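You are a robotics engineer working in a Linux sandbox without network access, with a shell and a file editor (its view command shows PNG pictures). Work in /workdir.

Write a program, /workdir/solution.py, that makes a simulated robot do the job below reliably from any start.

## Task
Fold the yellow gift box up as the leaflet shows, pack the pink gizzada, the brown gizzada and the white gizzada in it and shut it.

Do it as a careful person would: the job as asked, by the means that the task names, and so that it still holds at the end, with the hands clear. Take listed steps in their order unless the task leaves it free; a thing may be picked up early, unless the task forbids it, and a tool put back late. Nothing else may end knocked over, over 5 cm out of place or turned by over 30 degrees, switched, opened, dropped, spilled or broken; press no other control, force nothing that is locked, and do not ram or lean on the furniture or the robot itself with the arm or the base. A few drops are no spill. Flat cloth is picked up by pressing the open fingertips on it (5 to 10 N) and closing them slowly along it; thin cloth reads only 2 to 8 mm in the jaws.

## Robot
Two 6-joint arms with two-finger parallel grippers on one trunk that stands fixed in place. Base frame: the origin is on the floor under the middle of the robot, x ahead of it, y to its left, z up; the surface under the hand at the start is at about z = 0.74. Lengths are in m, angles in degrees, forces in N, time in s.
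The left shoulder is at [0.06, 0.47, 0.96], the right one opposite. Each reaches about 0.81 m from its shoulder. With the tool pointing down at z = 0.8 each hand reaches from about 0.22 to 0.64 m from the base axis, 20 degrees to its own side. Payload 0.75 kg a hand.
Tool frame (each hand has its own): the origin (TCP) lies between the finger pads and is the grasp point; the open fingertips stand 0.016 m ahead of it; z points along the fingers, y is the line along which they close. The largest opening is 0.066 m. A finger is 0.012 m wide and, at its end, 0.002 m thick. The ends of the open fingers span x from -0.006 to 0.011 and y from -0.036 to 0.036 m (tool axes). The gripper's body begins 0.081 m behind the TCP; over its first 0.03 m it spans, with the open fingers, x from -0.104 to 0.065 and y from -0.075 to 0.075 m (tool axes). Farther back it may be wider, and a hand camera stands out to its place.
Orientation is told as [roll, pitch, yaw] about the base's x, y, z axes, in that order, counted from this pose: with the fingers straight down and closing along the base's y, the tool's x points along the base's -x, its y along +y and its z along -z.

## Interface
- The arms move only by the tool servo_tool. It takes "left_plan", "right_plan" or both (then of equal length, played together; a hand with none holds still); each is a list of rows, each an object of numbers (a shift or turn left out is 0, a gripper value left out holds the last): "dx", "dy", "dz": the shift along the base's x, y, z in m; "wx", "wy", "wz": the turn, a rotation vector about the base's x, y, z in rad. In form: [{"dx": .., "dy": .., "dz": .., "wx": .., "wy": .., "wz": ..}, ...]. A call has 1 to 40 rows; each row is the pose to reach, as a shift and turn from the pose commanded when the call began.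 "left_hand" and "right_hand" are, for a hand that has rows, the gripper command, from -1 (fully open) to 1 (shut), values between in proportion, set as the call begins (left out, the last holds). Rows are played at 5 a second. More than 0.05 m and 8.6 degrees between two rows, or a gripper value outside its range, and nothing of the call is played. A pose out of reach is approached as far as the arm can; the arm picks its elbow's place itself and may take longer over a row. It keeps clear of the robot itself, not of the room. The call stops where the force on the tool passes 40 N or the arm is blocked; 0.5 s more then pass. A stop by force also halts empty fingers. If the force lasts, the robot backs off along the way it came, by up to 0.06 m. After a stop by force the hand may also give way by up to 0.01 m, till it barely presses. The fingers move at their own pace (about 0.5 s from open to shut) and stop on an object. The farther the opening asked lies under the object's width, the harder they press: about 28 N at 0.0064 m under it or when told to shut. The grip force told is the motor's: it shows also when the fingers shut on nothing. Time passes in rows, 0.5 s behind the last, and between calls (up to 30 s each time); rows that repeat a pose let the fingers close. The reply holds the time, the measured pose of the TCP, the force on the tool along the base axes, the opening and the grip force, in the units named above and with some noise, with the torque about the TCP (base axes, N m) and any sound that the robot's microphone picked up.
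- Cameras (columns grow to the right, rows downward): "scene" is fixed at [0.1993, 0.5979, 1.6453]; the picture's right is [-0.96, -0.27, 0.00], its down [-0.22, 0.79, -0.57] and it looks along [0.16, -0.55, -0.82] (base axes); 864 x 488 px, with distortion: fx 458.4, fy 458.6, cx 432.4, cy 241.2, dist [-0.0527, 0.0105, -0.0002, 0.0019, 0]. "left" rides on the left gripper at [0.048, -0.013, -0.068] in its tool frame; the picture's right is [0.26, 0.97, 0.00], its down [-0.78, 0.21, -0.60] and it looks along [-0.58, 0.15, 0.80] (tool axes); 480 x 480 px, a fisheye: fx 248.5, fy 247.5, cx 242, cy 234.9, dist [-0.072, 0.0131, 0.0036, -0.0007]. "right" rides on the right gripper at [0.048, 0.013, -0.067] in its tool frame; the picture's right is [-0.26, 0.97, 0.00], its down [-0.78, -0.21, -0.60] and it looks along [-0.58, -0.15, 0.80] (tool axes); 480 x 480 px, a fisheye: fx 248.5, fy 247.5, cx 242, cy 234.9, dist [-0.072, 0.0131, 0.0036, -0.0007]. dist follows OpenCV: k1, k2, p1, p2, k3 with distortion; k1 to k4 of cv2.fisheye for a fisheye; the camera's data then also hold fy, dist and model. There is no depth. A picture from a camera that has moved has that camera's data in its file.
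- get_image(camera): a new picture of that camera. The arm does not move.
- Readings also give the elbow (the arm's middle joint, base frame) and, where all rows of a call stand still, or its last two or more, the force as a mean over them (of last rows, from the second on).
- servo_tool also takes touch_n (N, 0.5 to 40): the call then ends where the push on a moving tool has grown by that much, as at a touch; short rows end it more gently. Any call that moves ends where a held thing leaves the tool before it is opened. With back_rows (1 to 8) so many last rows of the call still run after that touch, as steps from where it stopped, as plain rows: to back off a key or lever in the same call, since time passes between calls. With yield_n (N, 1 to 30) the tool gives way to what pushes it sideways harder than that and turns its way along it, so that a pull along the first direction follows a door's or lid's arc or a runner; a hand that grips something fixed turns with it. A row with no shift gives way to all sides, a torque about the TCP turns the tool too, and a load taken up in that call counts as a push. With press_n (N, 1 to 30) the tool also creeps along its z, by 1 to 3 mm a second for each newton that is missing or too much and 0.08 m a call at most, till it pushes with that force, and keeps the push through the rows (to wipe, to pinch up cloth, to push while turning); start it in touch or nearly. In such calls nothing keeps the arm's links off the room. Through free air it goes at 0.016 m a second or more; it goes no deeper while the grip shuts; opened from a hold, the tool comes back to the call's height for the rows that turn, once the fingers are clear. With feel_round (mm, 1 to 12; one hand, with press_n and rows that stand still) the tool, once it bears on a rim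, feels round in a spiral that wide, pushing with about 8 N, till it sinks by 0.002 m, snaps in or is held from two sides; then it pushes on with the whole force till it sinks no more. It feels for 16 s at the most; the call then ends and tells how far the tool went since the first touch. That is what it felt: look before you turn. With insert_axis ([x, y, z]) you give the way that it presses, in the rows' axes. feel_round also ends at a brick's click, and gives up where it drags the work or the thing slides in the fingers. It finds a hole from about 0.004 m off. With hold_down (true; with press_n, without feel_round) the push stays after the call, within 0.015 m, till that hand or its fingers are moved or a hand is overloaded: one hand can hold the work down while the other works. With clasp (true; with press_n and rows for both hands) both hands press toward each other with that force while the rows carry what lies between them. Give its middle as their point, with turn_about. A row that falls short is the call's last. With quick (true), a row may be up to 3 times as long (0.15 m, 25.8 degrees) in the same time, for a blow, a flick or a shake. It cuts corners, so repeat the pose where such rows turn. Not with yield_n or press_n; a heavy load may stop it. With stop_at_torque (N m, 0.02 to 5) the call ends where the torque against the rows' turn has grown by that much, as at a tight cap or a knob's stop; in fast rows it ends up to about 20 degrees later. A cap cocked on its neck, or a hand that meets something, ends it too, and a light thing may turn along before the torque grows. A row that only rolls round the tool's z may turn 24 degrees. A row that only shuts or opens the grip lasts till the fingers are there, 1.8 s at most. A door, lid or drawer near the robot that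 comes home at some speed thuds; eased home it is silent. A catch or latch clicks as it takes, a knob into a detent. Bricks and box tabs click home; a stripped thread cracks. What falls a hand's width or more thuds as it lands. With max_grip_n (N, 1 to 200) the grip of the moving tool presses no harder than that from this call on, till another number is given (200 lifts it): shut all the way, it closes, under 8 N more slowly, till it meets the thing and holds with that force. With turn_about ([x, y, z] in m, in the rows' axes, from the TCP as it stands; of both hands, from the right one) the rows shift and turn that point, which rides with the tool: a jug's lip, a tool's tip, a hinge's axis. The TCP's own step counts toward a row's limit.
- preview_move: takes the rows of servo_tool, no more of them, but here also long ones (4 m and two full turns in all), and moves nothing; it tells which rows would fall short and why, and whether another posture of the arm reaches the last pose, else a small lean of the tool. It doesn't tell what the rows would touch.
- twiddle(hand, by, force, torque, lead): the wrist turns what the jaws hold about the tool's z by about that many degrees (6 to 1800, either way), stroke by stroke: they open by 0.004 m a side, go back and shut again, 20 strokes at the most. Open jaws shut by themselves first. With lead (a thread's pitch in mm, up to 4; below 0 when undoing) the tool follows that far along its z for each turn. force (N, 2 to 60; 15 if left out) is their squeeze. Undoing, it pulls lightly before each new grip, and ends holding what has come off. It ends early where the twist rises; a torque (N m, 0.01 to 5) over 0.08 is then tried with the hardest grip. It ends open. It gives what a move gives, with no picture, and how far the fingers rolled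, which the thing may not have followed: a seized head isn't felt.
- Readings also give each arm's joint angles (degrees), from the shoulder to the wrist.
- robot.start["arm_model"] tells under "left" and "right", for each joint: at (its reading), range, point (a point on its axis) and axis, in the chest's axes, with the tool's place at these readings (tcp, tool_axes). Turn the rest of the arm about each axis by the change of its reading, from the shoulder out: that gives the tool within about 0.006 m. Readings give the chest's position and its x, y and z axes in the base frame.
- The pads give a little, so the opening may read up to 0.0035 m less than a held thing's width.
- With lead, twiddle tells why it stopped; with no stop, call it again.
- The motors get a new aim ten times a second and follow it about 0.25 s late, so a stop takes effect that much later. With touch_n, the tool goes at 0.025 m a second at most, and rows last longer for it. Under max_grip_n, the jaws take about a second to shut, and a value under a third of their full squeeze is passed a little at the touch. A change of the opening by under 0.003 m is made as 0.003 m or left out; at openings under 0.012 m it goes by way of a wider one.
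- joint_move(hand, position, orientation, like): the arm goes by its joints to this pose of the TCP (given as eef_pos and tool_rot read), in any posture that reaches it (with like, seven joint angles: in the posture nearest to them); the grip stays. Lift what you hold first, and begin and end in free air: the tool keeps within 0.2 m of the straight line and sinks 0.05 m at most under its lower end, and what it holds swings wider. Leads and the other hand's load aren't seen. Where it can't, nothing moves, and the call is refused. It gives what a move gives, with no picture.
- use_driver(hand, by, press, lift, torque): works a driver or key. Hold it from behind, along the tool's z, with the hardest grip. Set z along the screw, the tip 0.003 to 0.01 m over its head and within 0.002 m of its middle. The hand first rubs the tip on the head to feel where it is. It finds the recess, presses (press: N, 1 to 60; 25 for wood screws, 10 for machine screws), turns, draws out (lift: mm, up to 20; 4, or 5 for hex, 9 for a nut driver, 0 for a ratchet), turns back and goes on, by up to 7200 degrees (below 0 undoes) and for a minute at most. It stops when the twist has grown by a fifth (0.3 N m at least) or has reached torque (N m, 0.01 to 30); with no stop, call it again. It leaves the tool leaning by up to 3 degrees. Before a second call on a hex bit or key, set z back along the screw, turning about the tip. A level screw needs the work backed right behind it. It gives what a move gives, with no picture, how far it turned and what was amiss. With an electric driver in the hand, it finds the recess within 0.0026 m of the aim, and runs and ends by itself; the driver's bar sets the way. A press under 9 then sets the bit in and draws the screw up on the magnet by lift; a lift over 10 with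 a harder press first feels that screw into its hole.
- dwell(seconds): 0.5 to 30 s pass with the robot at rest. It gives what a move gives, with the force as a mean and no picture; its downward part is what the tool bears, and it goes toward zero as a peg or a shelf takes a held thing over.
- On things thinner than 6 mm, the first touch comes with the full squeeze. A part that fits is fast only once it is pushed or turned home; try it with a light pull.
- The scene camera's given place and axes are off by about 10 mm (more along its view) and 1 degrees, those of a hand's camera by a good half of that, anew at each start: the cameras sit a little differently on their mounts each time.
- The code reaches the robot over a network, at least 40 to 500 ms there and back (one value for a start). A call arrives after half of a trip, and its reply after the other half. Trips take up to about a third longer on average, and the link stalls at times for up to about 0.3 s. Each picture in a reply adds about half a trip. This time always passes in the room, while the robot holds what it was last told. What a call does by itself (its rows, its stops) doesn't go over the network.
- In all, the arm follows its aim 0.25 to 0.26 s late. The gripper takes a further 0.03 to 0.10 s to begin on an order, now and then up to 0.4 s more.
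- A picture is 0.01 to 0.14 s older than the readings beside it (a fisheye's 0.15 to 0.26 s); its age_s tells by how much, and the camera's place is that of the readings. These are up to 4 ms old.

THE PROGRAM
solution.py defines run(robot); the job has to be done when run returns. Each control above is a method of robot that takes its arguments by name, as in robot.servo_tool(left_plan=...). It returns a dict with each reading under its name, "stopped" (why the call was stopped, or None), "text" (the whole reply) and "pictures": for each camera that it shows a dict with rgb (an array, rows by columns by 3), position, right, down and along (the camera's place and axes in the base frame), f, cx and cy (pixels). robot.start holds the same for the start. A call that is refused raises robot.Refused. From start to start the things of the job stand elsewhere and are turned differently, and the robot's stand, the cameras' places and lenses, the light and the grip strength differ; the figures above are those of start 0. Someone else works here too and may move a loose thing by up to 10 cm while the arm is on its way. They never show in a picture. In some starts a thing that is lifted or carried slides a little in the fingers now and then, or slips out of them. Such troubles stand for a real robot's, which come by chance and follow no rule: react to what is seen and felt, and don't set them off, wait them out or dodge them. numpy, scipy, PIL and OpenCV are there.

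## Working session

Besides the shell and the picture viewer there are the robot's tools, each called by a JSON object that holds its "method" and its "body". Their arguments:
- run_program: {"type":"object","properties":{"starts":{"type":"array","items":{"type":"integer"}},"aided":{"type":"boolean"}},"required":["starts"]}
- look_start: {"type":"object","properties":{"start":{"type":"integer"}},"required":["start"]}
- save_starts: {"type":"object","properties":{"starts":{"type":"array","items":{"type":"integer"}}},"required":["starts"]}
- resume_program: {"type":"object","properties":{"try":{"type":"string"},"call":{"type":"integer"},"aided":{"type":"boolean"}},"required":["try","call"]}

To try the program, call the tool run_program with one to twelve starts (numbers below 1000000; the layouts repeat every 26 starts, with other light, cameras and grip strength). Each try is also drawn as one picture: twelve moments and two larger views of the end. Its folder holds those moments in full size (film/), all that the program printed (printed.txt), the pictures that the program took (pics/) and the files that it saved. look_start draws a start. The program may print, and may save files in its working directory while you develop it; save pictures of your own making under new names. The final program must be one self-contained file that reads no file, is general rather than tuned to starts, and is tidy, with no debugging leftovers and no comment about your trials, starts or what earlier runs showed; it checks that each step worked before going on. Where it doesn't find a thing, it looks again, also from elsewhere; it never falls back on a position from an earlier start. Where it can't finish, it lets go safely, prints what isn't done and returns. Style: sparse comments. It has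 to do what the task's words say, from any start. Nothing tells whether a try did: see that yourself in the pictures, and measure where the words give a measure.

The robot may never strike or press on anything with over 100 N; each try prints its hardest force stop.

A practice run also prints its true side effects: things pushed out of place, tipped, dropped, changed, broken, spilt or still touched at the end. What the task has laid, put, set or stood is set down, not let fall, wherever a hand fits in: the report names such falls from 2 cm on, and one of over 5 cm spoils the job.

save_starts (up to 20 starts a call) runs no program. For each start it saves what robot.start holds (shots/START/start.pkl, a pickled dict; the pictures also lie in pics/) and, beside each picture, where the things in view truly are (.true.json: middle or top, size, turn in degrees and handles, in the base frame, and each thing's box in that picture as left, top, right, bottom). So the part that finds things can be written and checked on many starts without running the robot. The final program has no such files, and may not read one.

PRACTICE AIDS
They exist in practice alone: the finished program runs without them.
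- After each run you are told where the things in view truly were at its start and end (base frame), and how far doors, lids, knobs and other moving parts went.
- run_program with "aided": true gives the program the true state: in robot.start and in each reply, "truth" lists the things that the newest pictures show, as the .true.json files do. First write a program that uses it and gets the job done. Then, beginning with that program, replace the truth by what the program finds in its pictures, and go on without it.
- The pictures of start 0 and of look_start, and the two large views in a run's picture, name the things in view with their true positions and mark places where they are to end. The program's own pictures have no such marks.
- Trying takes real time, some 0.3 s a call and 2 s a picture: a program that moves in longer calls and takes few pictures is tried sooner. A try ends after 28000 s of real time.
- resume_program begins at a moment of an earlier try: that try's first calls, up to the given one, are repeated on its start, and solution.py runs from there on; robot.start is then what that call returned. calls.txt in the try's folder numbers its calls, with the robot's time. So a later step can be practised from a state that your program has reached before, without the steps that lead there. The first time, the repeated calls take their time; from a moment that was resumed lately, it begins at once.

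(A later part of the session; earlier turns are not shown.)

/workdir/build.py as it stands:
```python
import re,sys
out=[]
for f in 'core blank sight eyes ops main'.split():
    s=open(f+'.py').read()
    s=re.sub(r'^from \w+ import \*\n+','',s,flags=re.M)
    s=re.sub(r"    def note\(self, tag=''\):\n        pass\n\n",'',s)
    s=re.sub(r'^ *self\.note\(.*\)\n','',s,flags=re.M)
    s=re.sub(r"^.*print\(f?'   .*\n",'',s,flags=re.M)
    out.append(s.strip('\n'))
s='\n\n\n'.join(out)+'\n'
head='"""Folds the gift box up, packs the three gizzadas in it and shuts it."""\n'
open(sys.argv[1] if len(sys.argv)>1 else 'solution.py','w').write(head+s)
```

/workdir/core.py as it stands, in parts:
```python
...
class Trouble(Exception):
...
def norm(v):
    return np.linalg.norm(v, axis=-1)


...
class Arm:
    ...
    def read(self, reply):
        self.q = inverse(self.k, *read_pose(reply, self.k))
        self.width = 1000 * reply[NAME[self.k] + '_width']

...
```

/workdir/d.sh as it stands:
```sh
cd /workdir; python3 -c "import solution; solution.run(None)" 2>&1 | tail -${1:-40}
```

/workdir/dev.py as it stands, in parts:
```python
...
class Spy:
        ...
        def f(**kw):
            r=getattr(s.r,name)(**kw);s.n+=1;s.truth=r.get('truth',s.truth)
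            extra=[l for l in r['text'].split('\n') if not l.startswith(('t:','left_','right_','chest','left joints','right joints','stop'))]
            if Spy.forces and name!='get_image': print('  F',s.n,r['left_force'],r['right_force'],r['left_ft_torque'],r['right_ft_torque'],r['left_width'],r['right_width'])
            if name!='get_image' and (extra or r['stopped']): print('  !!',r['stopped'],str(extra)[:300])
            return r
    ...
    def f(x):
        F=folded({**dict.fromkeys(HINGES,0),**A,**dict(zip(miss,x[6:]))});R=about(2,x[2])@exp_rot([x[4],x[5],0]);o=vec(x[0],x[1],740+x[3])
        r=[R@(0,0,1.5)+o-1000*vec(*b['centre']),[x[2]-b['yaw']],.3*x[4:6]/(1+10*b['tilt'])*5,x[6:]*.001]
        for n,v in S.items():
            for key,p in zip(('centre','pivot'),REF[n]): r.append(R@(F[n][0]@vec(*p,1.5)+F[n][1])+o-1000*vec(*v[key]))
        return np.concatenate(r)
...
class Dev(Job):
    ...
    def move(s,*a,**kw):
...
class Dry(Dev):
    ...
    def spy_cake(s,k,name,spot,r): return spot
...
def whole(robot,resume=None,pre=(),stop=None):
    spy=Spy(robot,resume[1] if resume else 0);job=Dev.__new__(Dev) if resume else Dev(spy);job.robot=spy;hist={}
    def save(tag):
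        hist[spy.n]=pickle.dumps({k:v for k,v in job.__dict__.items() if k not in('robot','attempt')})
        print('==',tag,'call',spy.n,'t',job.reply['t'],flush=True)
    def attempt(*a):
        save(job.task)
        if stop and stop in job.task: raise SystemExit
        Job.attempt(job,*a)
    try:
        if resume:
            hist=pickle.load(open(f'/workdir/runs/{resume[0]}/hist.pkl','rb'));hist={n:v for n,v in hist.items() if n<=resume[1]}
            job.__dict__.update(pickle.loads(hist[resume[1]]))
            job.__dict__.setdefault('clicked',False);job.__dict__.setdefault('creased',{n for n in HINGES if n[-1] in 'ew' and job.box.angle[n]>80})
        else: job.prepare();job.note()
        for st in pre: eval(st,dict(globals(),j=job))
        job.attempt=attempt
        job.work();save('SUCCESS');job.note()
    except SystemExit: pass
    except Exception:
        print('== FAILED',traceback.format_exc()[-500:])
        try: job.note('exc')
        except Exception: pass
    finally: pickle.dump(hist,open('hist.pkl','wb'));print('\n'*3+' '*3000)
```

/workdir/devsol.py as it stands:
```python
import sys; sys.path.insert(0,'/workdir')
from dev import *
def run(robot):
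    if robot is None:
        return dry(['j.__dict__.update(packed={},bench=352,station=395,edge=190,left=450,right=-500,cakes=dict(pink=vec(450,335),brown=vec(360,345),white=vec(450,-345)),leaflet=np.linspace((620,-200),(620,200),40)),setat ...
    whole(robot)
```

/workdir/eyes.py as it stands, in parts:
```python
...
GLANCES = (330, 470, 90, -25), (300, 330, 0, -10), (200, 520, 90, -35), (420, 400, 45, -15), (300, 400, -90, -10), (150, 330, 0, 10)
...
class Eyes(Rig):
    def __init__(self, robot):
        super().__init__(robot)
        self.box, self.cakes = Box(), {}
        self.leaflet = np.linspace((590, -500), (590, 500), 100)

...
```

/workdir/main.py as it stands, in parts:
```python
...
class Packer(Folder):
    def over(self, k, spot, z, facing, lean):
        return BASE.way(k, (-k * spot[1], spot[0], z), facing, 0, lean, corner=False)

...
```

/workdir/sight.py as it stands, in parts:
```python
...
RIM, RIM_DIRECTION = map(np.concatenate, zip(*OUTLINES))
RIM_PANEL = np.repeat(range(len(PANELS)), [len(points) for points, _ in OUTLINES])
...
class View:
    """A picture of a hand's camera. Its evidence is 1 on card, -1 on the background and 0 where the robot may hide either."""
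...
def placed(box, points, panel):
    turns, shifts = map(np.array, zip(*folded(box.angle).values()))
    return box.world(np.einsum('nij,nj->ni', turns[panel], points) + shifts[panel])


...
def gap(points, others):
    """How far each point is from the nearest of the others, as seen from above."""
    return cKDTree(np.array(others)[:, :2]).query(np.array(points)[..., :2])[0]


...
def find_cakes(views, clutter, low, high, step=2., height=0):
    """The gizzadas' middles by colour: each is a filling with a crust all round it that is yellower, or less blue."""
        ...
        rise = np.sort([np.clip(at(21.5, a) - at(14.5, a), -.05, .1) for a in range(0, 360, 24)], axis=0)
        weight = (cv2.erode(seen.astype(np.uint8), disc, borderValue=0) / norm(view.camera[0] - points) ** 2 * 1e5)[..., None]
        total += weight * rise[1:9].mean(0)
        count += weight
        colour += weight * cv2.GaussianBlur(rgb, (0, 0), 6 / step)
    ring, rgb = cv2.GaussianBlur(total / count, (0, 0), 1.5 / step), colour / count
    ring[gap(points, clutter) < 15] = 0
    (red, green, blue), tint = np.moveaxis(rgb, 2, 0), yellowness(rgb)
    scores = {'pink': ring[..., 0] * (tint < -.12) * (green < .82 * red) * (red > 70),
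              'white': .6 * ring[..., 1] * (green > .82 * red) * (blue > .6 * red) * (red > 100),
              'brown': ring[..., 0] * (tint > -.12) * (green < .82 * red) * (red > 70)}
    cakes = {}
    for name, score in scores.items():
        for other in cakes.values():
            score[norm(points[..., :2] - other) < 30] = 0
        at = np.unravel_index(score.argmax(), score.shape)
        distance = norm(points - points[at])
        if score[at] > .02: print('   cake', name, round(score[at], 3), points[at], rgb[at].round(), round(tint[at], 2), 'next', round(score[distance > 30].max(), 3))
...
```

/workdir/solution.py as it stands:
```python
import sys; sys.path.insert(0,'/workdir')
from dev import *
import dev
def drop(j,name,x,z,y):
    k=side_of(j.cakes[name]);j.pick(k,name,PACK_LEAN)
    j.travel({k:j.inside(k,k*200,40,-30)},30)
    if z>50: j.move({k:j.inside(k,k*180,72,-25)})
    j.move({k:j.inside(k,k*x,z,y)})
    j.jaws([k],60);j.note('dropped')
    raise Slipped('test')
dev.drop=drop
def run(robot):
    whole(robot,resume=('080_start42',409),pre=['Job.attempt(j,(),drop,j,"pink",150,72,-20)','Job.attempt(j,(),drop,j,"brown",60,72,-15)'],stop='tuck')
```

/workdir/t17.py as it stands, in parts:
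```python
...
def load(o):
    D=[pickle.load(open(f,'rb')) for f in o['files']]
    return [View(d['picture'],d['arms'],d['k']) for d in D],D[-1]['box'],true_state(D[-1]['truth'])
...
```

```bash
cd /workdir && grep -H "cake " runs/0[6-8]*/printed.txt | awk '$NF>0.02' | sed 's/runs.//; s/.printed.txt: */ /; s/  */ /g' | head -20; cat > t21.py <<'E'
import sys,glob,io,contextlib
from dev import *
import sight
from multiprocessing import Pool
def one(d):
    hist=pickle.load(open(f'{d}/hist.pkl','rb'));J=pickle.loads(hist[min(hist)])
    D=[pickle.load(open(f,'rb')) for f in sorted(glob.glob(f'{d}/view*.pkl')) if 8<int(f[-7:-4])<=min(hist)]
    views=[]
    for x in D:
        for k in NAME: x['arms'][k].errors=J['arm'][k].errors
        views.append(View(x['picture'],x['arms'],x['k']))
    clutter=np.r_[J['leaflet'],placed(J['box'],RIM,RIM_PANEL)[:,:2]]
    out=[]
    for vs in (views,views[-4:-2],views[-2:]):
        s=io.StringIO()
        with contextlib.redirect_stdout(s): c=find_cakes(vs,clutter,(J['edge']+18,J['right']),(780,J['left']))
        L=[l.split() for l in s.getvalue().split('\n') if l]
        out.append(' '.join(f"{l[1][0]}{l[2][2:]}/{l[-1][2:]}"+('!' if l[1] in c and norm(c[l[1]]-J['cakes'][l[1]])>15 else '') for l in L))
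    return d[5:]+'  '+' | '.join(out)
with Pool(2) as p: print('\n'.join(p.map(one,[d for r in ('070','073','080') for d in sorted(glob.glob(f'runs/{r}*'))])))
E
sed -i 's/green < .82 \* red/green < .865 * red/g; s/green > .82 \* red/green > .865 * red/' sight.py; OMP_NUM_THREADS=1 python3 t21.py
```

```text
063_start22 cake pink 0.099 [276. 354. 755.5] [216. 133. 160.] -0.19 next 0.0 [ 170. -560. 755.5]
063_start22 cake brown 0.045 [428. 220. 755.5] [169. 116. 86.] 0.01 next 0.012 [522. 90. 755.5]
063_start22 cake white 0.047 [ 424. -280. 755.5] [208. 203. 197.] 0.01 next 0.013 [534. 530. 755.5]
063_start22 cake pink 0.0 [367.1 160.9 755.5] [0. 0. 0.] 0.0 next 0.0 [367.1 160.9 755.5]
063_start22 cake brown 0.063 [429.1 222.9 755.5] [149. 101. 78.] -0.0 next 0.001 [388.1 226.9 755.5]
063_start22 cake white 0.001 [460.1 180.9 755.5] [170. 142. 131.] -0.01 next 0.0 [367.1 160.9 755.5]
063_start22 cake pink 0.0 [ 364.5 -340.5 755.5] [0. 0. 0.] 0.0 next 0.0 [ 364.5 -340.5 755.5]
063_start22 cake brown 0.01 [ 459.5 -259.5 755.5] [132. 95. 80.] -0.02 next 0.0 [ 364.5 -340.5 755.5]
063_start22 cake white 0.057 [ 424.5 -280.5 755.5] [193. 183. 171.] 0.02 next 0.0 [ 463.5 -320.5 755.5]
066_start22 cake brown 0.069 [400. -34. 755.5] [174. 128. 109.] -0.01 next 0.049
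067_start15 cake brown 0.034 [ 286. -252. 755.5] [138. 111. 88.] 0.04 next 0.03
067_start15 cake brown 0.056 [444. 286. 755.5] [166. 112. 85.] -0.0 next 0.034
067_start15 cake brown 0.061 [422. 286. 755.5] [164. 110. 83.] 0.0 next 0.036
070_start0 cake brown 0.068 [454.6 228.6 755.5] [118. 77. 58.] -0.01 next 0.026
073_start21 cake white 0.045 [ 508. -288. 755.5] [231. 225. 216.] 0.02 next 0.022
073_start23 cake brown 0.058 [571. 218.1 755.5] [168. 106. 77.] -0.01 next 0.038
082_start42 cake white 0.044 [ 448. -346. 755.5] [210. 203. 192.] 0.02 next 0.036
070_start0  p1/0 w051/016 b047/017 | p1/0 w053/02 b072/052 | p1/0 b041/028!
070_start1  p099/0 w041/009 b043/011 | p1/0 w039/015 b04/026 | p1/0 w044/015 b045/016
070_start11  p099/0 w053/009 b059/013 | p099/0 w047/009 | w053/006 b059/019
070_start12  p099/0 w051/007 b055/01 | p1/0 w053/007 b066/032 | p1/0 b03/025!
070_start15  p1/0 w046/011 b039/011 | p1/0 w051/007 b032/025! | w047/009 b022/019
070_start24  p1/0 w054/014 b047/012 | p1/0 b047/021 | p1/0 w055/007
070_start7  p1/0 w048/015 b052/014 | w046/015 b059/025 | w047/01 b049/023
070_start8  p1/0 w045/016 b049/018 | p1/0 b035/025 | p099/0 w049/007 b049/025
073_start12  p099/0 w051/006 b056/009 | p1/0 w053/006 b067/032 | p1/0 b03/024!
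073_start17  p099/0 w045/011 b046/014 | p099/0 w048/011 b062/027 | p099/0 b028/013!
073_start21  p099/0 w045/022 b042/015 | p099/0 w044/011 b042/023 | p099/0 w027/026 b025/015
073_start23  p099/0 w053/02 b05/012 | p053/0 w056/02 b065/026 | p099/0 w052/02 b031/03!
073_start24  p1/0 w055/01 b046/012 | p1/0 b046/021 | p1/0 w055/008
073_start3  p098/0 w051/008 b043/016 | p099/0 w046/01 b057/025 | p099/0 w053/01 b026/023
080_start42  p1/0 w048/02 b041/014 | w049/02 b049/031 | w047/007 b046/036
080_start44  p099/0 w04/013 b051/015 | p1/0 w038/013 b057/028 | p1/0 w04/012 b057/028
```

```bash
cd /workdir && sed -i "s/(tint > -.12) \* (green < .865 \* red)/(tint > -.12) * (green < .82 * red)/" sight.py; OMP_NUM_THREADS=1 python3 t21.py | sed 's/ p[0-9]*\/0//g; s/ w[0-9]*\/[0-9]*//g'
```

```text
070_start0  b047/017 | b072/052 | b041/028!
070_start1  b043/01 | b04/026 | b045/016
070_start11  b059/013 | | b059/019
070_start12  b055/009 | b066/032 | b028/025
070_start15  b039/01 | b032/025! | b022/019
070_start24  b047/012 | b047/021 |
070_start7  b052/01 | b059/025 | b049/023
070_start8  b049/015 | b035/025 | b049/025
073_start12  b056/009 | b067/032 | b024/024
073_start17  b046/014 | b062/027 | b028/012!
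073_start21  b042/012 | b042/023 | b025/008
073_start23  b05/012 | b065/026 | b031/029!
073_start24  b046/012 | b046/021 |
073_start3  b043/016 | b057/025 | b026/023
080_start42  b041/013 | b049/031 | b046/026
080_start44  b051/01 | b057/028 | b057/019
```

```bash
cd /workdir && sed -i "s/(tint > -.12) \* (green < .82 \* red)/(tint > -.12) * (green < .83 * red)/; s/(tint < -.12) \* (green < .865 \* red)/(tint < -.12) * (green < .83 * red)/" sight.py && grep -n "def seek" -B4 -A10 eyes.py; grep -n "def pick" -A22 main.py; grep -n "def count_cakes" -A8 main.py
```

```text
97-
98-    def clutter(self):
99-        return np.r_[self.leaflet, placed(self.box, RIM, RIM_PANEL)[:, :2]]
100-
101:    def seek(self, name):
102-        for glance in GLANCES:
103-            found = find_cakes(self.glance(*glance), self.clutter(), (self.edge + 18, self.right), (780, self.left))
104-            if name in found:
105-                self.cakes[name] = found[name]
106-                return
107-        raise Trouble(f'the {name} gizzada is not to be found')
108-
109-    def fits(self, hands, hinges, fast):
110-        """Fits of the box to new pictures that take less and less for granted, each with its merit."""
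111-        hinges = [name for name in hinges if name not in fast]
43:    def pick(self, k, name, lean):
44-        """Takes a gizzada gently by its crust, after a close look at it."""
45-        spot = self.cakes.pop(name)
46-        facing = self.best_facing(name, spot, lean)[0]
47-        self.travel({k: self.over(k, spot, 42, facing, lean)}, 70, opening=66)
48-        seen = self.spy_cake(k, name, spot, 60)
49-        if seen is None or norm(seen - spot) > 15:
50-            self.move({k: self.over(k, spot, 150, facing, lean)})
51-            seen = self.spy_cake(k, name, spot, 135) if seen is None else seen
52-            if seen is not None:
53-                self.cakes[name] = seen
54-            raise Trouble(f'the {name} gizzada is no longer where it was')
55-        self.move({k: [self.over(k, seen, z, facing, lean) for z in (28, 7)]}, speed=50, rest=1)
56-        self.note('round')
57-        self.jaws([k], 36, grip=3.5, rest=7)
58-        self.note('gripped')
59-        self.move({k: self.over(k, seen, 30, facing, lean)}, speed=50)
60-        self.note('lifted')
61-        self.feel_cake(k)
62-
63-    def feel_cake(self, k):
64-        if not 39 < self.arm[k].width < 55:
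65-            raise Trouble(f'the {NAME[k]} hand has not got the gizzada')
187:    def count_cakes(self, views):
188-        """Notes the gizzadas that lie in the open box."""
189-        middle = self.box.place[:2]
190-        found = find_cakes(views, self.leaflet, middle - 105, middle + 105, 1.5, CARD)
191-        places = {name: self.box.local(vec(*spot, 0)) for name, spot in found.items()}
192-        self.packed = {name: p[0] for name, p in places.items() if abs(p[0]) < 90 and abs(p[1]) < 40}
193-
194-
195-# ---------------------------------------------------------------- the job
```

```bash
cd /workdir && python3 - <<'E'
def sub(f,a,b,n=1):
    s=open(f).read(); assert s.count(a)==n,(f,a,s.count(a)); open(f,'w').write(s.replace(a,b))
sub('eyes.py','''        return np.r_[self.leaflet, placed(self.box, RIM, RIM_PANEL)[:, :2]]

    def seek(self, name):
        for glance in GLANCES:
            found = find_cakes(self.glance(*glance), self.clutter(), (self.edge + 18, self.right), (780, self.left))
            if name in found:
                self.cakes[name] = found[name]
                return
        raise Trouble(f'the {name} gizzada is not to be found')
''','''        return np.vstack([self.leaflet, placed(self.box, RIM, RIM_PANEL)[:, :2], *self.bare_spots])

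    def seek(self, name):
        """Looks from one place after another till the gizzada is seen twice on the same spot."""
        spots = []
        for glance in GLANCES:
            spot = find_cakes(self.glance(*glance), self.clutter(), (self.edge + 18, self.right), (780, self.left)).get(name)
            if spot is not None:
                if spots and gap(spot, spots) < 15:
                    self.cakes[name] = spot
                    return
                spots.append(spot)
        if not spots:
            raise Trouble(f'the {name} gizzada is not to be found')
        self.cakes[name] = spots[0]
''')
sub('eyes.py','self.box, self.cakes = Box(), {}','self.box, self.cakes, self.bare_spots = Box(), {}, []')
sub('main.py','''            self.move({k: self.over(k, spot, 150, facing, lean)})
            seen = self.spy_cake(k, name, spot, 135) if seen is None else seen
            if seen is not None:
                self.cakes[name] = seen
            raise Trouble(f'the {name} gizzada is no longer where it was')
''','''            self.move({k: self.over(k, spot, 150, facing, lean)})
            if seen is None:
                seen = self.spy_cake(k, name, spot, 135)
                if seen is None or norm(seen - spot) > 30:
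                    self.bare_spots.append(spot)
            if seen is not None:
                self.cakes[name] = seen
            raise Trouble(f'the {name} gizzada is no longer where it was')
        self.bare_spots = []
''')
sub('main.py','''for name, spot in found.items()}
        self.packed''','''for name, spot in found.items() if name not in self.cakes}
        self.packed''')
sub('dev.py',"job.__dict__.setdefault('clicked',False);","job.__dict__.setdefault('clicked',False);job.__dict__.setdefault('bare_spots',[]);")
E
cp devsol.py solution.py; ./d.sh 400 | grep -v "~\|^ " | tail -2 | cut -c1-80; sed -i 's/^def fit(V,box,o): .*/def fit(V,box,o):\n    fast=[n for k in o["latched"] for n in parts(k,*"oti","fe","be")]\n    box=changed(box,**dict(zip(fast,(89.5,82,97,90,90)*2)))\n    return locate(V,box,[h for h in o["hinges"] if h not in fast],fast)/' t17.py; OMP_NUM_THREADS=1 python3 t17.py pass
```

```text
shut the lid
== dry setattr(j,"attempt",lambda *a:(print(j.task),Job.attempt(j,*a))),j.work()
467 looks; place rms [0.5 0.5 0.1] max [2.2 2.1 0.3]
agreement pct [0.985, 0.988, 0.991, 0.997, 0.999]
F:40 0.3±0.9/2  B:16 0.2±0.6/1  L:50 -0.2±2.9/6  T:25 -0.5±1.3/3  lfe:31 2.1±3.7/9  lbe:16 -0.9±0.6/2  lw:12 8.0±5.3/15  lo:16 0.3±1.3/5  lt:16 1.7±6.7/25  li:16 -1.9±2.0/8  rfe:31 -2.5±2.6/8  rbe:16 -0.8±0.3/1  rw:27 -0.2±3.1/8  ro:13 -0.0±0.7/2  rt:13 1.1±15.7/39  ri:13 -4.5±22.4/60  
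070_start1 256 fold the right ears in [ 5.   1.1 -0.4] 0.987 {}
073_start17 321 raise the left side [-1.1 -3.9 -0.1] 0.988 {}
073_start21 441 pack the white gizzada [-0.4  1.3  0.6] 0.985 {}
080_start44 265 fold the right ears in [-3.2 -3.6  0.9] 0.987 {}
```

```bash
cd /workdir && python3 build.py && python3 -c "import solution" && wc -l solution.py && grep -n "print(\|note(" solution.py
```

```text
1559 solution.py
1535:            print(f'While trying to {self.task}: {trouble}.')
1556:        print('The box is folded, packed and shut.')
1559:        print(f'Not done: could not {job.task} ({trouble}), so the box is not folded, packed and shut.')
```

{"method": "run_program", "body": {"starts": [26,27,29,33,34,37,41,43,47,50,70,72]}}

```text
start 26: the program ran to its end; ended at 988 s after 528 calls; force stops 0; side effects: none; picture: runs/083_start26/film.png
truly, at the start (base frame, m): yellow gift box middle [0.317, 0.081, 0.741], turned -101.0 degrees; pink gizzada middle [0.27, 0.39, 0.749], turned -40.0 degrees; yellow gift box inside top [0.321, 0.08, 0.743], turned -101.0 degrees; brown gizzada middle [0.457, 0.226, 0.749], turned -136.0 degrees; white gizzada middle [0.477, -0.293, 0.749], turned -59.0 degrees; yellow gift box left inner wall middle [0.354, 0.264, 0.741], turned to 0.0 degrees (shut 90.0, open 0.0); yellow gift box left wall top middle [0.348, 0.238, 0.741], turned to 0.0 degrees (shut 90.0, open 0.0); yellow gift box right outer wall middle [0.291, -0.049, 0.741], turned to -0.0 degrees (shut 90.0, open 0.0); yellow gift box right wall top middle [0.286, -0.076, 0.741], turned to 0.0 degrees (shut 90.0, open 0.0); yellow gift box right inner wall middle [0.28, -0.102, 0.741], turned to 0.0 degrees (shut 90.0, open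 0.0); yellow gift box left outer wall middle [0.343, 0.211, 0.741], turned to -0.0 degrees (shut 90.0, open 0.0); yellow gift box right front ear middle [0.219, -0.029, 0.741], turned to -0.0 degrees (shut 90.0, open 0.0); yellow gift box right back ear middle [0.365, -0.058, 0.741], turned to 0.0 degrees (shut 90.0, open 0.0); yellow gift box left front ear middle [0.269, 0.22, 0.741], turned to -0.0 degrees (shut 90.0, open 0.0); yellow gift box left back ear middle [0.415, 0.191, 0.741], turned to 0.0 degrees (shut 90.0, open 0.0); yellow gift box front wall middle [0.243, 0.096, 0.741], turned to 0.0 degrees (shut 90.0, open 0.0)
truly, at the end (base frame, m): yellow gift box right wall top middle [0.399, -0.091, 0.79], turned to 80.8 degrees (shut 90.0, open 0.0); yellow gift box left wall top middle [0.398, 0.119, 0.79], turned to 79.7 degrees (shut 90.0, open 0.0); yellow gift box right lid wing middle [0.398, -0.081, 0.77], turned to 96.5 degrees (shut 90.0, open 0.0); yellow gift box left lid wing middle [0.398, 0.109, 0.77], turned to 97.0 degrees (shut 90.0, open 0.0); yellow gift box right inner wall middle [0.399, -0.087, 0.767], turned to 98.3 degrees (shut 90.0, open 0.0); yellow gift box right outer wall middle [0.399, -0.094, 0.766], turned to 89.5 degrees (shut 90.0, open 0.0); yellow gift box left inner wall middle [0.398, 0.115, 0.767], turned to 99.3 degrees (shut 90.0, open 0.0); yellow gift box left outer wall middle [0.398, 0.123, 0.766], turned to 89.5 degrees (shut 90.0, open 0.0); yellow gift box lid middle [0.399, 0.014, 0.787], turned to 91.1 degrees (shut 90.0, open 0.0); yellow gift box back wall middle [0.449, 0.014, 0.766], turned to 91.6 degrees (shut 90.0, open 0.0); yellow gift box front wall middle [0.346, 0.014, 0.765], turned to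 88.9 degrees (shut 90.0, open 0.0); gift box leaflet middle [0.76, -0.056, 0.873], turned -93.0 degrees
truly, parts that move: yellow gift box left inner wall turns from 90 (shut) to 0 (open) degrees: 0 at the start, 0 to 109.9 on the way, 99.3 at the end; yellow gift box left wall top turns from 90 (shut) to 0 (open) degrees: 0 at the start, 0 to 99 on the way, 79.7 at the end; yellow gift box right outer wall turns from 90 (shut) to 0 (open) degrees: -0 at the start, -2 to 90.7 on the way, 89.5 at the end; yellow gift box right wall top turns from 90 (shut) to 0 (open) degrees: 0 at the start, 0 to 99.2 on the way, 80.8 at the end; yellow gift box right inner wall turns from 90 (shut) to 0 (open) degrees: 0 at the start, 0 to 110.2 on the way, 98.3 at the end; yellow gift box left outer wall turns from 90 (shut) to 0 (open) degrees: -0 at the start, -0 to 90.8 on the way, 89.5 at the end; yellow gift box right front ear turns from 90 (shut) to 0 (open) degrees: -0 at the start, -73.1 to 172 on the way, 89.4 at the end; yellow gift box right back ear turns from 90 (shut) to 0 (open) degrees: 0 at the start, -66.6 to 172 on the way, 89.5 at the end
The box is folded, packed and shut.

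start 27: the program ran to its end; ended at 1084 s after 523 calls; force stops 0; side effects: none; picture: runs/083_start27/film.png
truly, at the start (base frame, m): yellow gift box middle [0.445, -0.013, 0.741], turned -24.0 degrees; pink gizzada middle [0.456, 0.298, 0.749], turned 120.0 degrees; yellow gift box inside top [0.446, -0.009, 0.743], turned -24.0 degrees; brown gizzada middle [0.228, 0.328, 0.749], turned 169.0 degrees; white gizzada middle [0.378, -0.366, 0.749], turned -156.0 degrees; yellow gift box front wall middle [0.414, -0.082, 0.741], turned to 0.0 degrees (shut 90.0, open 0.0); yellow gift box right front ear middle [0.53, -0.133, 0.741], turned to -0.0 degrees (shut 90.0, open 0.0); yellow gift box left front ear middle [0.298, -0.028, 0.741], turned to -0.0 degrees (shut 90.0, open 0.0); yellow gift box right outer wall middle [0.565, -0.068, 0.741], turned to -0.0 degrees (shut 90.0, open 0.0); yellow gift box left outer wall middle [0.324, 0.042, 0.741], turned to -0.0 degrees (shut 90.0, open 0.0); yellow gift box left back ear middle [0.36, 0.107, 0.741], turned to 0.0 degrees (shut 90.0, open 0.0); yellow gift box left lid wing middle [0.403, 0.171, 0.741], turned to 0.0 degrees (shut 90.0, open 0.0); yellow gift box right wall top middle [0.59, -0.079, 0.741], turned to 0.0 degrees (shut 90.0, open 0.0); yellow gift box left wall top middle [0.299, 0.053, 0.741], turned to 0.0 degrees (shut 90.0, open 0.0); yellow gift box left inner wall middle [0.275, 0.064, 0.741], turned to 0.0 degrees (shut 90.0, open 0.0); yellow gift box back wall middle [0.476, 0.056, 0.741], turned to -0.0 degrees (shut 90.0, open 0.0)
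truly, at the end (base frame, m): yellow gift box left wall top middle [0.398, 0.11, 0.79], turned to 82.9 degrees (shut 90.0, open 0.0); yellow gift box right wall top middle [0.396, -0.1, 0.79], turned to 83.4 degrees (shut 90.0, open 0.0); yellow gift box left lid wing middle [0.398, 0.1, 0.77], turned to 96.7 degrees (shut 90.0, open 0.0); yellow gift box left outer wall middle [0.398, 0.114, 0.766], turned to 89.4 degrees (shut 90.0, open 0.0); yellow gift box left inner wall middle [0.398, 0.106, 0.767], turned to 96.1 degrees (shut 90.0, open 0.0); yellow gift box right lid wing middle [0.396, -0.09, 0.77], turned to 97.6 degrees (shut 90.0, open 0.0); yellow gift box right outer wall middle [0.396, -0.103, 0.766], turned to 89.4 degrees (shut 90.0, open 0.0); yellow gift box right inner wall middle [0.396, -0.096, 0.767], turned to 95.6 degrees (shut 90.0, open 0.0); yellow gift box lid middle [0.397, 0.005, 0.787], turned to 91.1 degrees (shut 90.0, open 0.0); yellow gift box back wall middle [0.448, 0.004, 0.766], turned to 91.6 degrees (shut 90.0, open 0.0); yellow gift box front wall middle [0.345, 0.006, 0.765], turned to 88.9 degrees (shut 90.0, open 0.0); gift box leaflet middle [0.784, -0.08, 0.873], turned -90.0 degrees
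truly, parts that move: yellow gift box front wall turns from 90 (shut) to 0 (open) degrees: 0 at the start, 0 to 156.3 on the way, 88.9 at the end; yellow gift box right front ear turns from 90 (shut) to 0 (open) degrees: -0 at the start, -64 to 172 on the way, 89.4 at the end; yellow gift box left front ear turns from 90 (shut) to 0 (open) degrees: -0 at the start, -64 to 172 on the way, 89.4 at the end; yellow gift box right outer wall turns from 90 (shut) to 0 (open) degrees: -0 at the start, -2.4 to 90.8 on the way, 89.4 at the end; yellow gift box left outer wall turns from 90 (shut) to 0 (open) degrees: -0 at the start, -0 to 90.8 on the way, 89.4 at the end; yellow gift box left back ear turns from 90 (shut) to 0 (open) degrees: 0 at the start, -27.8 to 172 on the way, 89.4 at the end; yellow gift box left lid wing turns from 90 (shut) to 0 (open) degrees: 0 at the start, 0 to 172 on the way, 96.7 at the end; yellow gift box right wall top turns from 90 (shut) to 0 (open) degrees: 0 at the start, 0 to 98.8 on the way, 83.4 at the end
The box is folded, packed and shut.

start 29: the program ran to its end; ended at 1014 s after 514 calls; force stops 0; side effects: none; picture: runs/083_start29/film.png
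truly, at the start (base frame, m): yellow gift box middle [0.347, -0.118, 0.741], turned -77.0 degrees; pink gizzada middle [0.363, 0.236, 0.749], turned -101.0 degrees; yellow gift box inside top [0.351, -0.118, 0.743], turned -77.0 degrees; brown gizzada middle [0.268, 0.201, 0.749], turned -107.0 degrees; white gizzada middle [0.316, -0.367, 0.749], turned -3.0 degrees; yellow gift box left inner wall middle [0.305, 0.063, 0.741], turned to 0.0 degrees (shut 90.0, open 0.0); yellow gift box left wall top middle [0.311, 0.037, 0.741], turned to 0.0 degrees (shut 90.0, open 0.0); yellow gift box left outer wall middle [0.317, 0.011, 0.741], turned to -0.0 degrees (shut 90.0, open 0.0); yellow gift box left back ear middle [0.391, 0.022, 0.741], turned to 0.0 degrees (shut 90.0, open 0.0); yellow gift box front wall middle [0.274, -0.135, 0.741], turned to 0.0 degrees (shut 90.0, open 0.0); yellow gift box left front ear middle [0.246, -0.011, 0.741], turned to -0.0 degrees (shut 90.0, open 0.0); yellow gift box left lid wing middle [0.468, 0.027, 0.741], turned to 0.0 degrees (shut 90.0, open 0.0); yellow gift box right front ear middle [0.303, -0.259, 0.741], turned to -0.0 degrees (shut 90.0, open 0.0); yellow gift box right outer wall middle [0.377, -0.248, 0.741], turned to -0.0 degrees (shut 90.0, open 0.0); yellow gift box right wall top middle [0.383, -0.274, 0.741], turned to 0.0 degrees (shut 90.0, open 0.0); yellow gift box back wall middle [0.421, -0.101, 0.741], turned to -0.0 degrees (shut 90.0, open 0.0)
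truly, at the end (base frame, m): yellow gift box left wall top middle [0.393, 0.119, 0.79], turned to 79.6 degrees (shut 90.0, open 0.0); yellow gift box right wall top middle [0.394, -0.092, 0.79], turned to 79.9 degrees (shut 90.0, open 0.0); yellow gift box left lid wing middle [0.393, 0.108, 0.77], turned to 97.6 degrees (shut 90.0, open 0.0); yellow gift box left inner wall middle [0.393, 0.115, 0.768], turned to 99.4 degrees (shut 90.0, open 0.0); yellow gift box left outer wall middle [0.393, 0.122, 0.766], turned to 89.5 degrees (shut 90.0, open 0.0); yellow gift box right lid wing middle [0.394, -0.081, 0.77], turned to 97.5 degrees (shut 90.0, open 0.0); yellow gift box right inner wall middle [0.394, -0.088, 0.767], turned to 99.1 degrees (shut 90.0, open 0.0); yellow gift box right outer wall middle [0.394, -0.095, 0.766], turned to 89.5 degrees (shut 90.0, open 0.0); yellow gift box lid middle [0.394, 0.014, 0.787], turned to 91.0 degrees (shut 90.0, open 0.0); yellow gift box back wall middle [0.444, 0.014, 0.766], turned to 91.6 degrees (shut 90.0, open 0.0); yellow gift box front wall middle [0.342, 0.013, 0.765], turned to 88.9 degrees (shut 90.0, open 0.0); gift box leaflet middle [0.718, -0.052, 0.873], turned -89.0 degrees
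truly, parts that move: yellow gift box left inner wall turns from 90 (shut) to 0 (open) degrees: 0 at the start, 0 to 106.6 on the way, 99.4 at the end; yellow gift box left wall top turns from 90 (shut) to 0 (open) degrees: 0 at the start, 0 to 98.7 on the way, 79.6 at the end; yellow gift box left outer wall turns from 90 (shut) to 0 (open) degrees: -0 at the start, -0 to 90.8 on the way, 89.5 at the end; yellow gift box left back ear turns from 90 (shut) to 0 (open) degrees: 0 at the start, -39.4 to 172 on the way, 89.5 at the end; yellow gift box front wall turns from 90 (shut) to 0 (open) degrees: 0 at the start, 0 to 157.9 on the way, 88.9 at the end; yellow gift box left front ear turns from 90 (shut) to 0 (open) degrees: -0 at the start, -69.3 to 172 on the way, 89.4 at the end; yellow gift box left lid wing turns from 90 (shut) to 0 (open) degrees: 0 at the start, 0 to 172 on the way, 97.6 at the end; yellow gift box right front ear turns from 90 (shut) to 0 (open) degrees: -0 at the start, -69.3 to 172 on the way, 89.7 at the end
The box is folded, packed and shut.

start 33: the program ran to its end; ended at 930 s after 570 calls; force stops 0; side effects: none; picture: runs/083_start33/film.png
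truly, at the start (base frame, m): yellow gift box middle [0.416, -0.067, 0.741], turned 52.0 degrees; pink gizzada middle [0.449, 0.201, 0.749], turned -96.0 degrees; yellow gift box inside top [0.413, -0.064, 0.743], turned 52.0 degrees; brown gizzada middle [0.469, 0.308, 0.749], turned 132.0 degrees; white gizzada middle [0.408, -0.299, 0.749], turned -139.0 degrees; yellow gift box left outer wall middle [0.334, -0.171, 0.741], turned to -0.0 degrees (shut 90.0, open 0.0); yellow gift box left back ear middle [0.279, -0.121, 0.741], turned to 0.0 degrees (shut 90.0, open 0.0); yellow gift box left wall top middle [0.317, -0.192, 0.741], turned to 0.0 degrees (shut 90.0, open 0.0); yellow gift box left inner wall middle [0.3, -0.213, 0.741], turned to 0.0 degrees (shut 90.0, open 0.0); yellow gift box left front ear middle [0.395, -0.212, 0.741], turned to -0.0 degrees (shut 90.0, open 0.0); yellow gift box left lid wing middle [0.227, -0.063, 0.741], turned to 0.0 degrees (shut 90.0, open 0.0); yellow gift box back wall middle [0.356, -0.02, 0.741], turned to -0.0 degrees (shut 90.0, open 0.0); yellow gift box front wall middle [0.475, -0.113, 0.741], turned to 0.0 degrees (shut 90.0, open 0.0); yellow gift box lid middle [0.298, 0.026, 0.741], turned to -0.0 degrees (shut 90.0, open 0.0); yellow gift box tuck flap middle [0.243, 0.069, 0.741], turned to 0.0 degrees (shut 90.0, open 0.0); yellow gift box right lid wing middle [0.368, 0.116, 0.741], turned to 0.0 degrees (shut 90.0, open 0.0)
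truly, at the end (base frame, m): yellow gift box left wall top middle [0.389, 0.125, 0.79], turned to 84.5 degrees (shut 90.0, open 0.0); yellow gift box right wall top middle [0.387, -0.085, 0.79], turned to 79.6 degrees (shut 90.0, open 0.0); yellow gift box left lid wing middle [0.389, 0.115, 0.77], turned to 95.6 degrees (shut 90.0, open 0.0); yellow gift box left outer wall middle [0.389, 0.129, 0.766], turned to 89.4 degrees (shut 90.0, open 0.0); yellow gift box left inner wall middle [0.389, 0.121, 0.767], turned to 94.6 degrees (shut 90.0, open 0.0); yellow gift box right lid wing middle [0.387, -0.075, 0.77], turned to 95.4 degrees (shut 90.0, open 0.0); yellow gift box right inner wall middle [0.387, -0.081, 0.767], turned to 99.4 degrees (shut 90.0, open 0.0); yellow gift box right outer wall middle [0.387, -0.089, 0.766], turned to 89.5 degrees (shut 90.0, open 0.0); yellow gift box lid middle [0.388, 0.02, 0.787], turned to 91.1 degrees (shut 90.0, open 0.0); yellow gift box back wall middle [0.439, 0.02, 0.766], turned to 91.6 degrees (shut 90.0, open 0.0); yellow gift box front wall middle [0.336, 0.02, 0.765], turned to 88.9 degrees (shut 90.0, open 0.0); yellow gift box tuck flap middle [0.339, 0.02, 0.764], turned to 88.4 degrees (shut 90.0, open 0.0); gift box leaflet middle [0.803, -0.06, 0.873], turned -89.0 degrees
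truly, parts that move: yellow gift box left outer wall turns from 90 (shut) to 0 (open) degrees: -0 at the start, -0 to 90.7 on the way, 89.4 at the end; yellow gift box left back ear turns from 90 (shut) to 0 (open) degrees: 0 at the start, -19.5 to 172 on the way, 89.4 at the end; yellow gift box left wall top turns from 90 (shut) to 0 (open) degrees: 0 at the start, 0 to 98.4 on the way, 84.5 at the end; yellow gift box left inner wall turns from 90 (shut) to 0 (open) degrees: 0 at the start, 0 to 107 on the way, 94.6 at the end; yellow gift box left front ear turns from 90 (shut) to 0 (open) degrees: -0 at the start, -71.6 to 172 on the way, 89.4 at the end; yellow gift box left lid wing turns from 90 (shut) to 0 (open) degrees: 0 at the start, 0 to 172 on the way, 95.6 at the end; yellow gift box back wall turns from 90 (shut) to 0 (open) degrees: -0 at the start, -0 to 144.7 on the way, 91.6 at the end; yellow gift box front wall turns from 90 (shut) to 0 (open) degrees: 0 at the start, 0 to 158.7 on the way, 88.9 at the end
The box is folded, packed and shut.

start 34: the program ran to its end; ended at 859 s after 526 calls; force stops 0; side effects: none; picture: runs/083_start34/film.png
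truly, at the start (base frame, m): yellow gift box middle [0.291, -0.113, 0.741], turned -93.0 degrees; pink gizzada middle [0.278, 0.245, 0.749], turned -2.0 degrees; yellow gift box inside top [0.295, -0.113, 0.743], turned -93.0 degrees; brown gizzada middle [0.441, 0.219, 0.749], turned 52.0 degrees; white gizzada middle [0.411, -0.407, 0.749], turned 18.0 degrees; yellow gift box right back ear middle [0.358, -0.244, 0.741], turned to 0.0 degrees (shut 90.0, open 0.0); yellow gift box left inner wall middle [0.301, 0.073, 0.741], turned to 0.0 degrees (shut 90.0, open 0.0); yellow gift box right lid wing middle [0.435, -0.236, 0.741], turned to 0.0 degrees (shut 90.0, open 0.0); yellow gift box left wall top middle [0.3, 0.046, 0.741], turned to 0.0 degrees (shut 90.0, open 0.0); yellow gift box left outer wall middle [0.298, 0.019, 0.741], turned to -0.0 degrees (shut 90.0, open 0.0); yellow gift box left back ear middle [0.372, 0.009, 0.741], turned to 0.0 degrees (shut 90.0, open 0.0); yellow gift box right outer wall middle [0.283, -0.245, 0.741], turned to -0.0 degrees (shut 90.0, open 0.0); yellow gift box right wall top middle [0.282, -0.273, 0.741], turned to 0.0 degrees (shut 90.0, open 0.0); yellow gift box right inner wall middle [0.28, -0.299, 0.741], turned to 0.0 degrees (shut 90.0, open 0.0); yellow gift box back wall middle [0.366, -0.117, 0.741], turned to -0.0 degrees (shut 90.0, open 0.0); yellow gift box lid middle [0.44, -0.122, 0.741], turned to -0.0 degrees (shut 90.0, open 0.0)
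truly, at the end (base frame, m): yellow gift box inside top [0.396, 0.013, 0.743], turned -90.0 degrees; yellow gift box right wall top middle [0.393, -0.093, 0.79], turned to 82.3 degrees (shut 90.0, open 0.0); yellow gift box left wall top middle [0.392, 0.118, 0.79], turned to 80.2 degrees (shut 90.0, open 0.0); yellow gift box right lid wing middle [0.393, -0.083, 0.77], turned to 95.3 degrees (shut 90.0, open 0.0); yellow gift box left lid wing middle [0.392, 0.108, 0.77], turned to 95.6 degrees (shut 90.0, open 0.0); yellow gift box right outer wall middle [0.393, -0.096, 0.766], turned to 89.5 degrees (shut 90.0, open 0.0); yellow gift box right inner wall middle [0.393, -0.089, 0.767], turned to 96.7 degrees (shut 90.0, open 0.0); yellow gift box left inner wall middle [0.392, 0.114, 0.767], turned to 98.8 degrees (shut 90.0, open 0.0); yellow gift box left outer wall middle [0.392, 0.121, 0.766], turned to 89.5 degrees (shut 90.0, open 0.0); yellow gift box lid middle [0.393, 0.013, 0.787], turned to 91.1 degrees (shut 90.0, open 0.0); yellow gift box back wall middle [0.443, 0.013, 0.766], turned to 91.6 degrees (shut 90.0, open 0.0); yellow gift box tuck flap middle [0.344, 0.012, 0.764], turned to 88.4 degrees (shut 90.0, open 0.0); yellow gift box front wall middle [0.341, 0.012, 0.765], turned to 88.9 degrees (shut 90.0, open 0.0); gift box leaflet middle [0.749, -0.123, 0.873], turned -87.0 degrees
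truly, parts that move: yellow gift box right back ear turns from 90 (shut) to 0 (open) degrees: 0 at the start, -35.9 to 172 on the way, 89.4 at the end; yellow gift box left inner wall turns from 90 (shut) to 0 (open) degrees: 0 at the start, 0 to 105.4 on the way, 98.8 at the end; yellow gift box right lid wing turns from 90 (shut) to 0 (open) degrees: 0 at the start, -10.7 to 172 on the way, 95.3 at the end; yellow gift box left wall top turns from 90 (shut) to 0 (open) degrees: 0 at the start, 0 to 98.8 on the way, 80.2 at the end; yellow gift box left outer wall turns from 90 (shut) to 0 (open) degrees: -0 at the start, -0 to 90.8 on the way, 89.5 at the end; yellow gift box left back ear turns from 90 (shut) to 0 (open) degrees: 0 at the start, -35.9 to 172 on the way, 89.5 at the end; yellow gift box right outer wall turns from 90 (shut) to 0 (open) degrees: -0 at the start, -2.9 to 90.7 on the way, 89.5 at the end; yellow gift box right wall top turns from 90 (shut) to 0 (open) degrees: 0 at the start, 0 to 98.9 on the way, 82.3 at the end
The box is folded, packed and shut.

start 37: the program ran to its end; ended at 940 s after 552 calls; force stops 0; side effects: none; picture: runs/083_start37/film.png
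truly, at the start (base frame, m): yellow gift box middle [0.443, -0.12, 0.741], turned 111.0 degrees; pink gizzada middle [0.531, 0.242, 0.749], turned -106.0 degrees; yellow gift box inside top [0.439, -0.122, 0.743], turned 111.0 degrees; brown gizzada middle [0.409, 0.201, 0.749], turned -171.0 degrees; white gizzada middle [0.338, -0.379, 0.749], turned -99.0 degrees; yellow gift box left lid wing middle [0.342, -0.28, 0.741], turned to 0.0 degrees (shut 90.0, open 0.0); yellow gift box right inner wall middle [0.377, 0.054, 0.741], turned to 0.0 degrees (shut 90.0, open 0.0); yellow gift box lid middle [0.303, -0.173, 0.741], turned to -0.0 degrees (shut 90.0, open 0.0); yellow gift box left back ear middle [0.418, -0.265, 0.741], turned to 0.0 degrees (shut 90.0, open 0.0); yellow gift box back wall middle [0.372, -0.147, 0.741], turned to -0.0 degrees (shut 90.0, open 0.0); yellow gift box right wall top middle [0.386, 0.03, 0.741], turned to 0.0 degrees (shut 90.0, open 0.0); yellow gift box tuck flap middle [0.237, -0.197, 0.741], turned to 0.0 degrees (shut 90.0, open 0.0); yellow gift box right outer wall middle [0.396, 0.004, 0.741], turned to -0.0 degrees (shut 90.0, open 0.0); yellow gift box left outer wall middle [0.489, -0.244, 0.741], turned to -0.0 degrees (shut 90.0, open 0.0); yellow gift box right back ear middle [0.329, -0.027, 0.741], turned to 0.0 degrees (shut 90.0, open 0.0); yellow gift box left wall top middle [0.499, -0.27, 0.741], turned to 0.0 degrees (shut 90.0, open 0.0)
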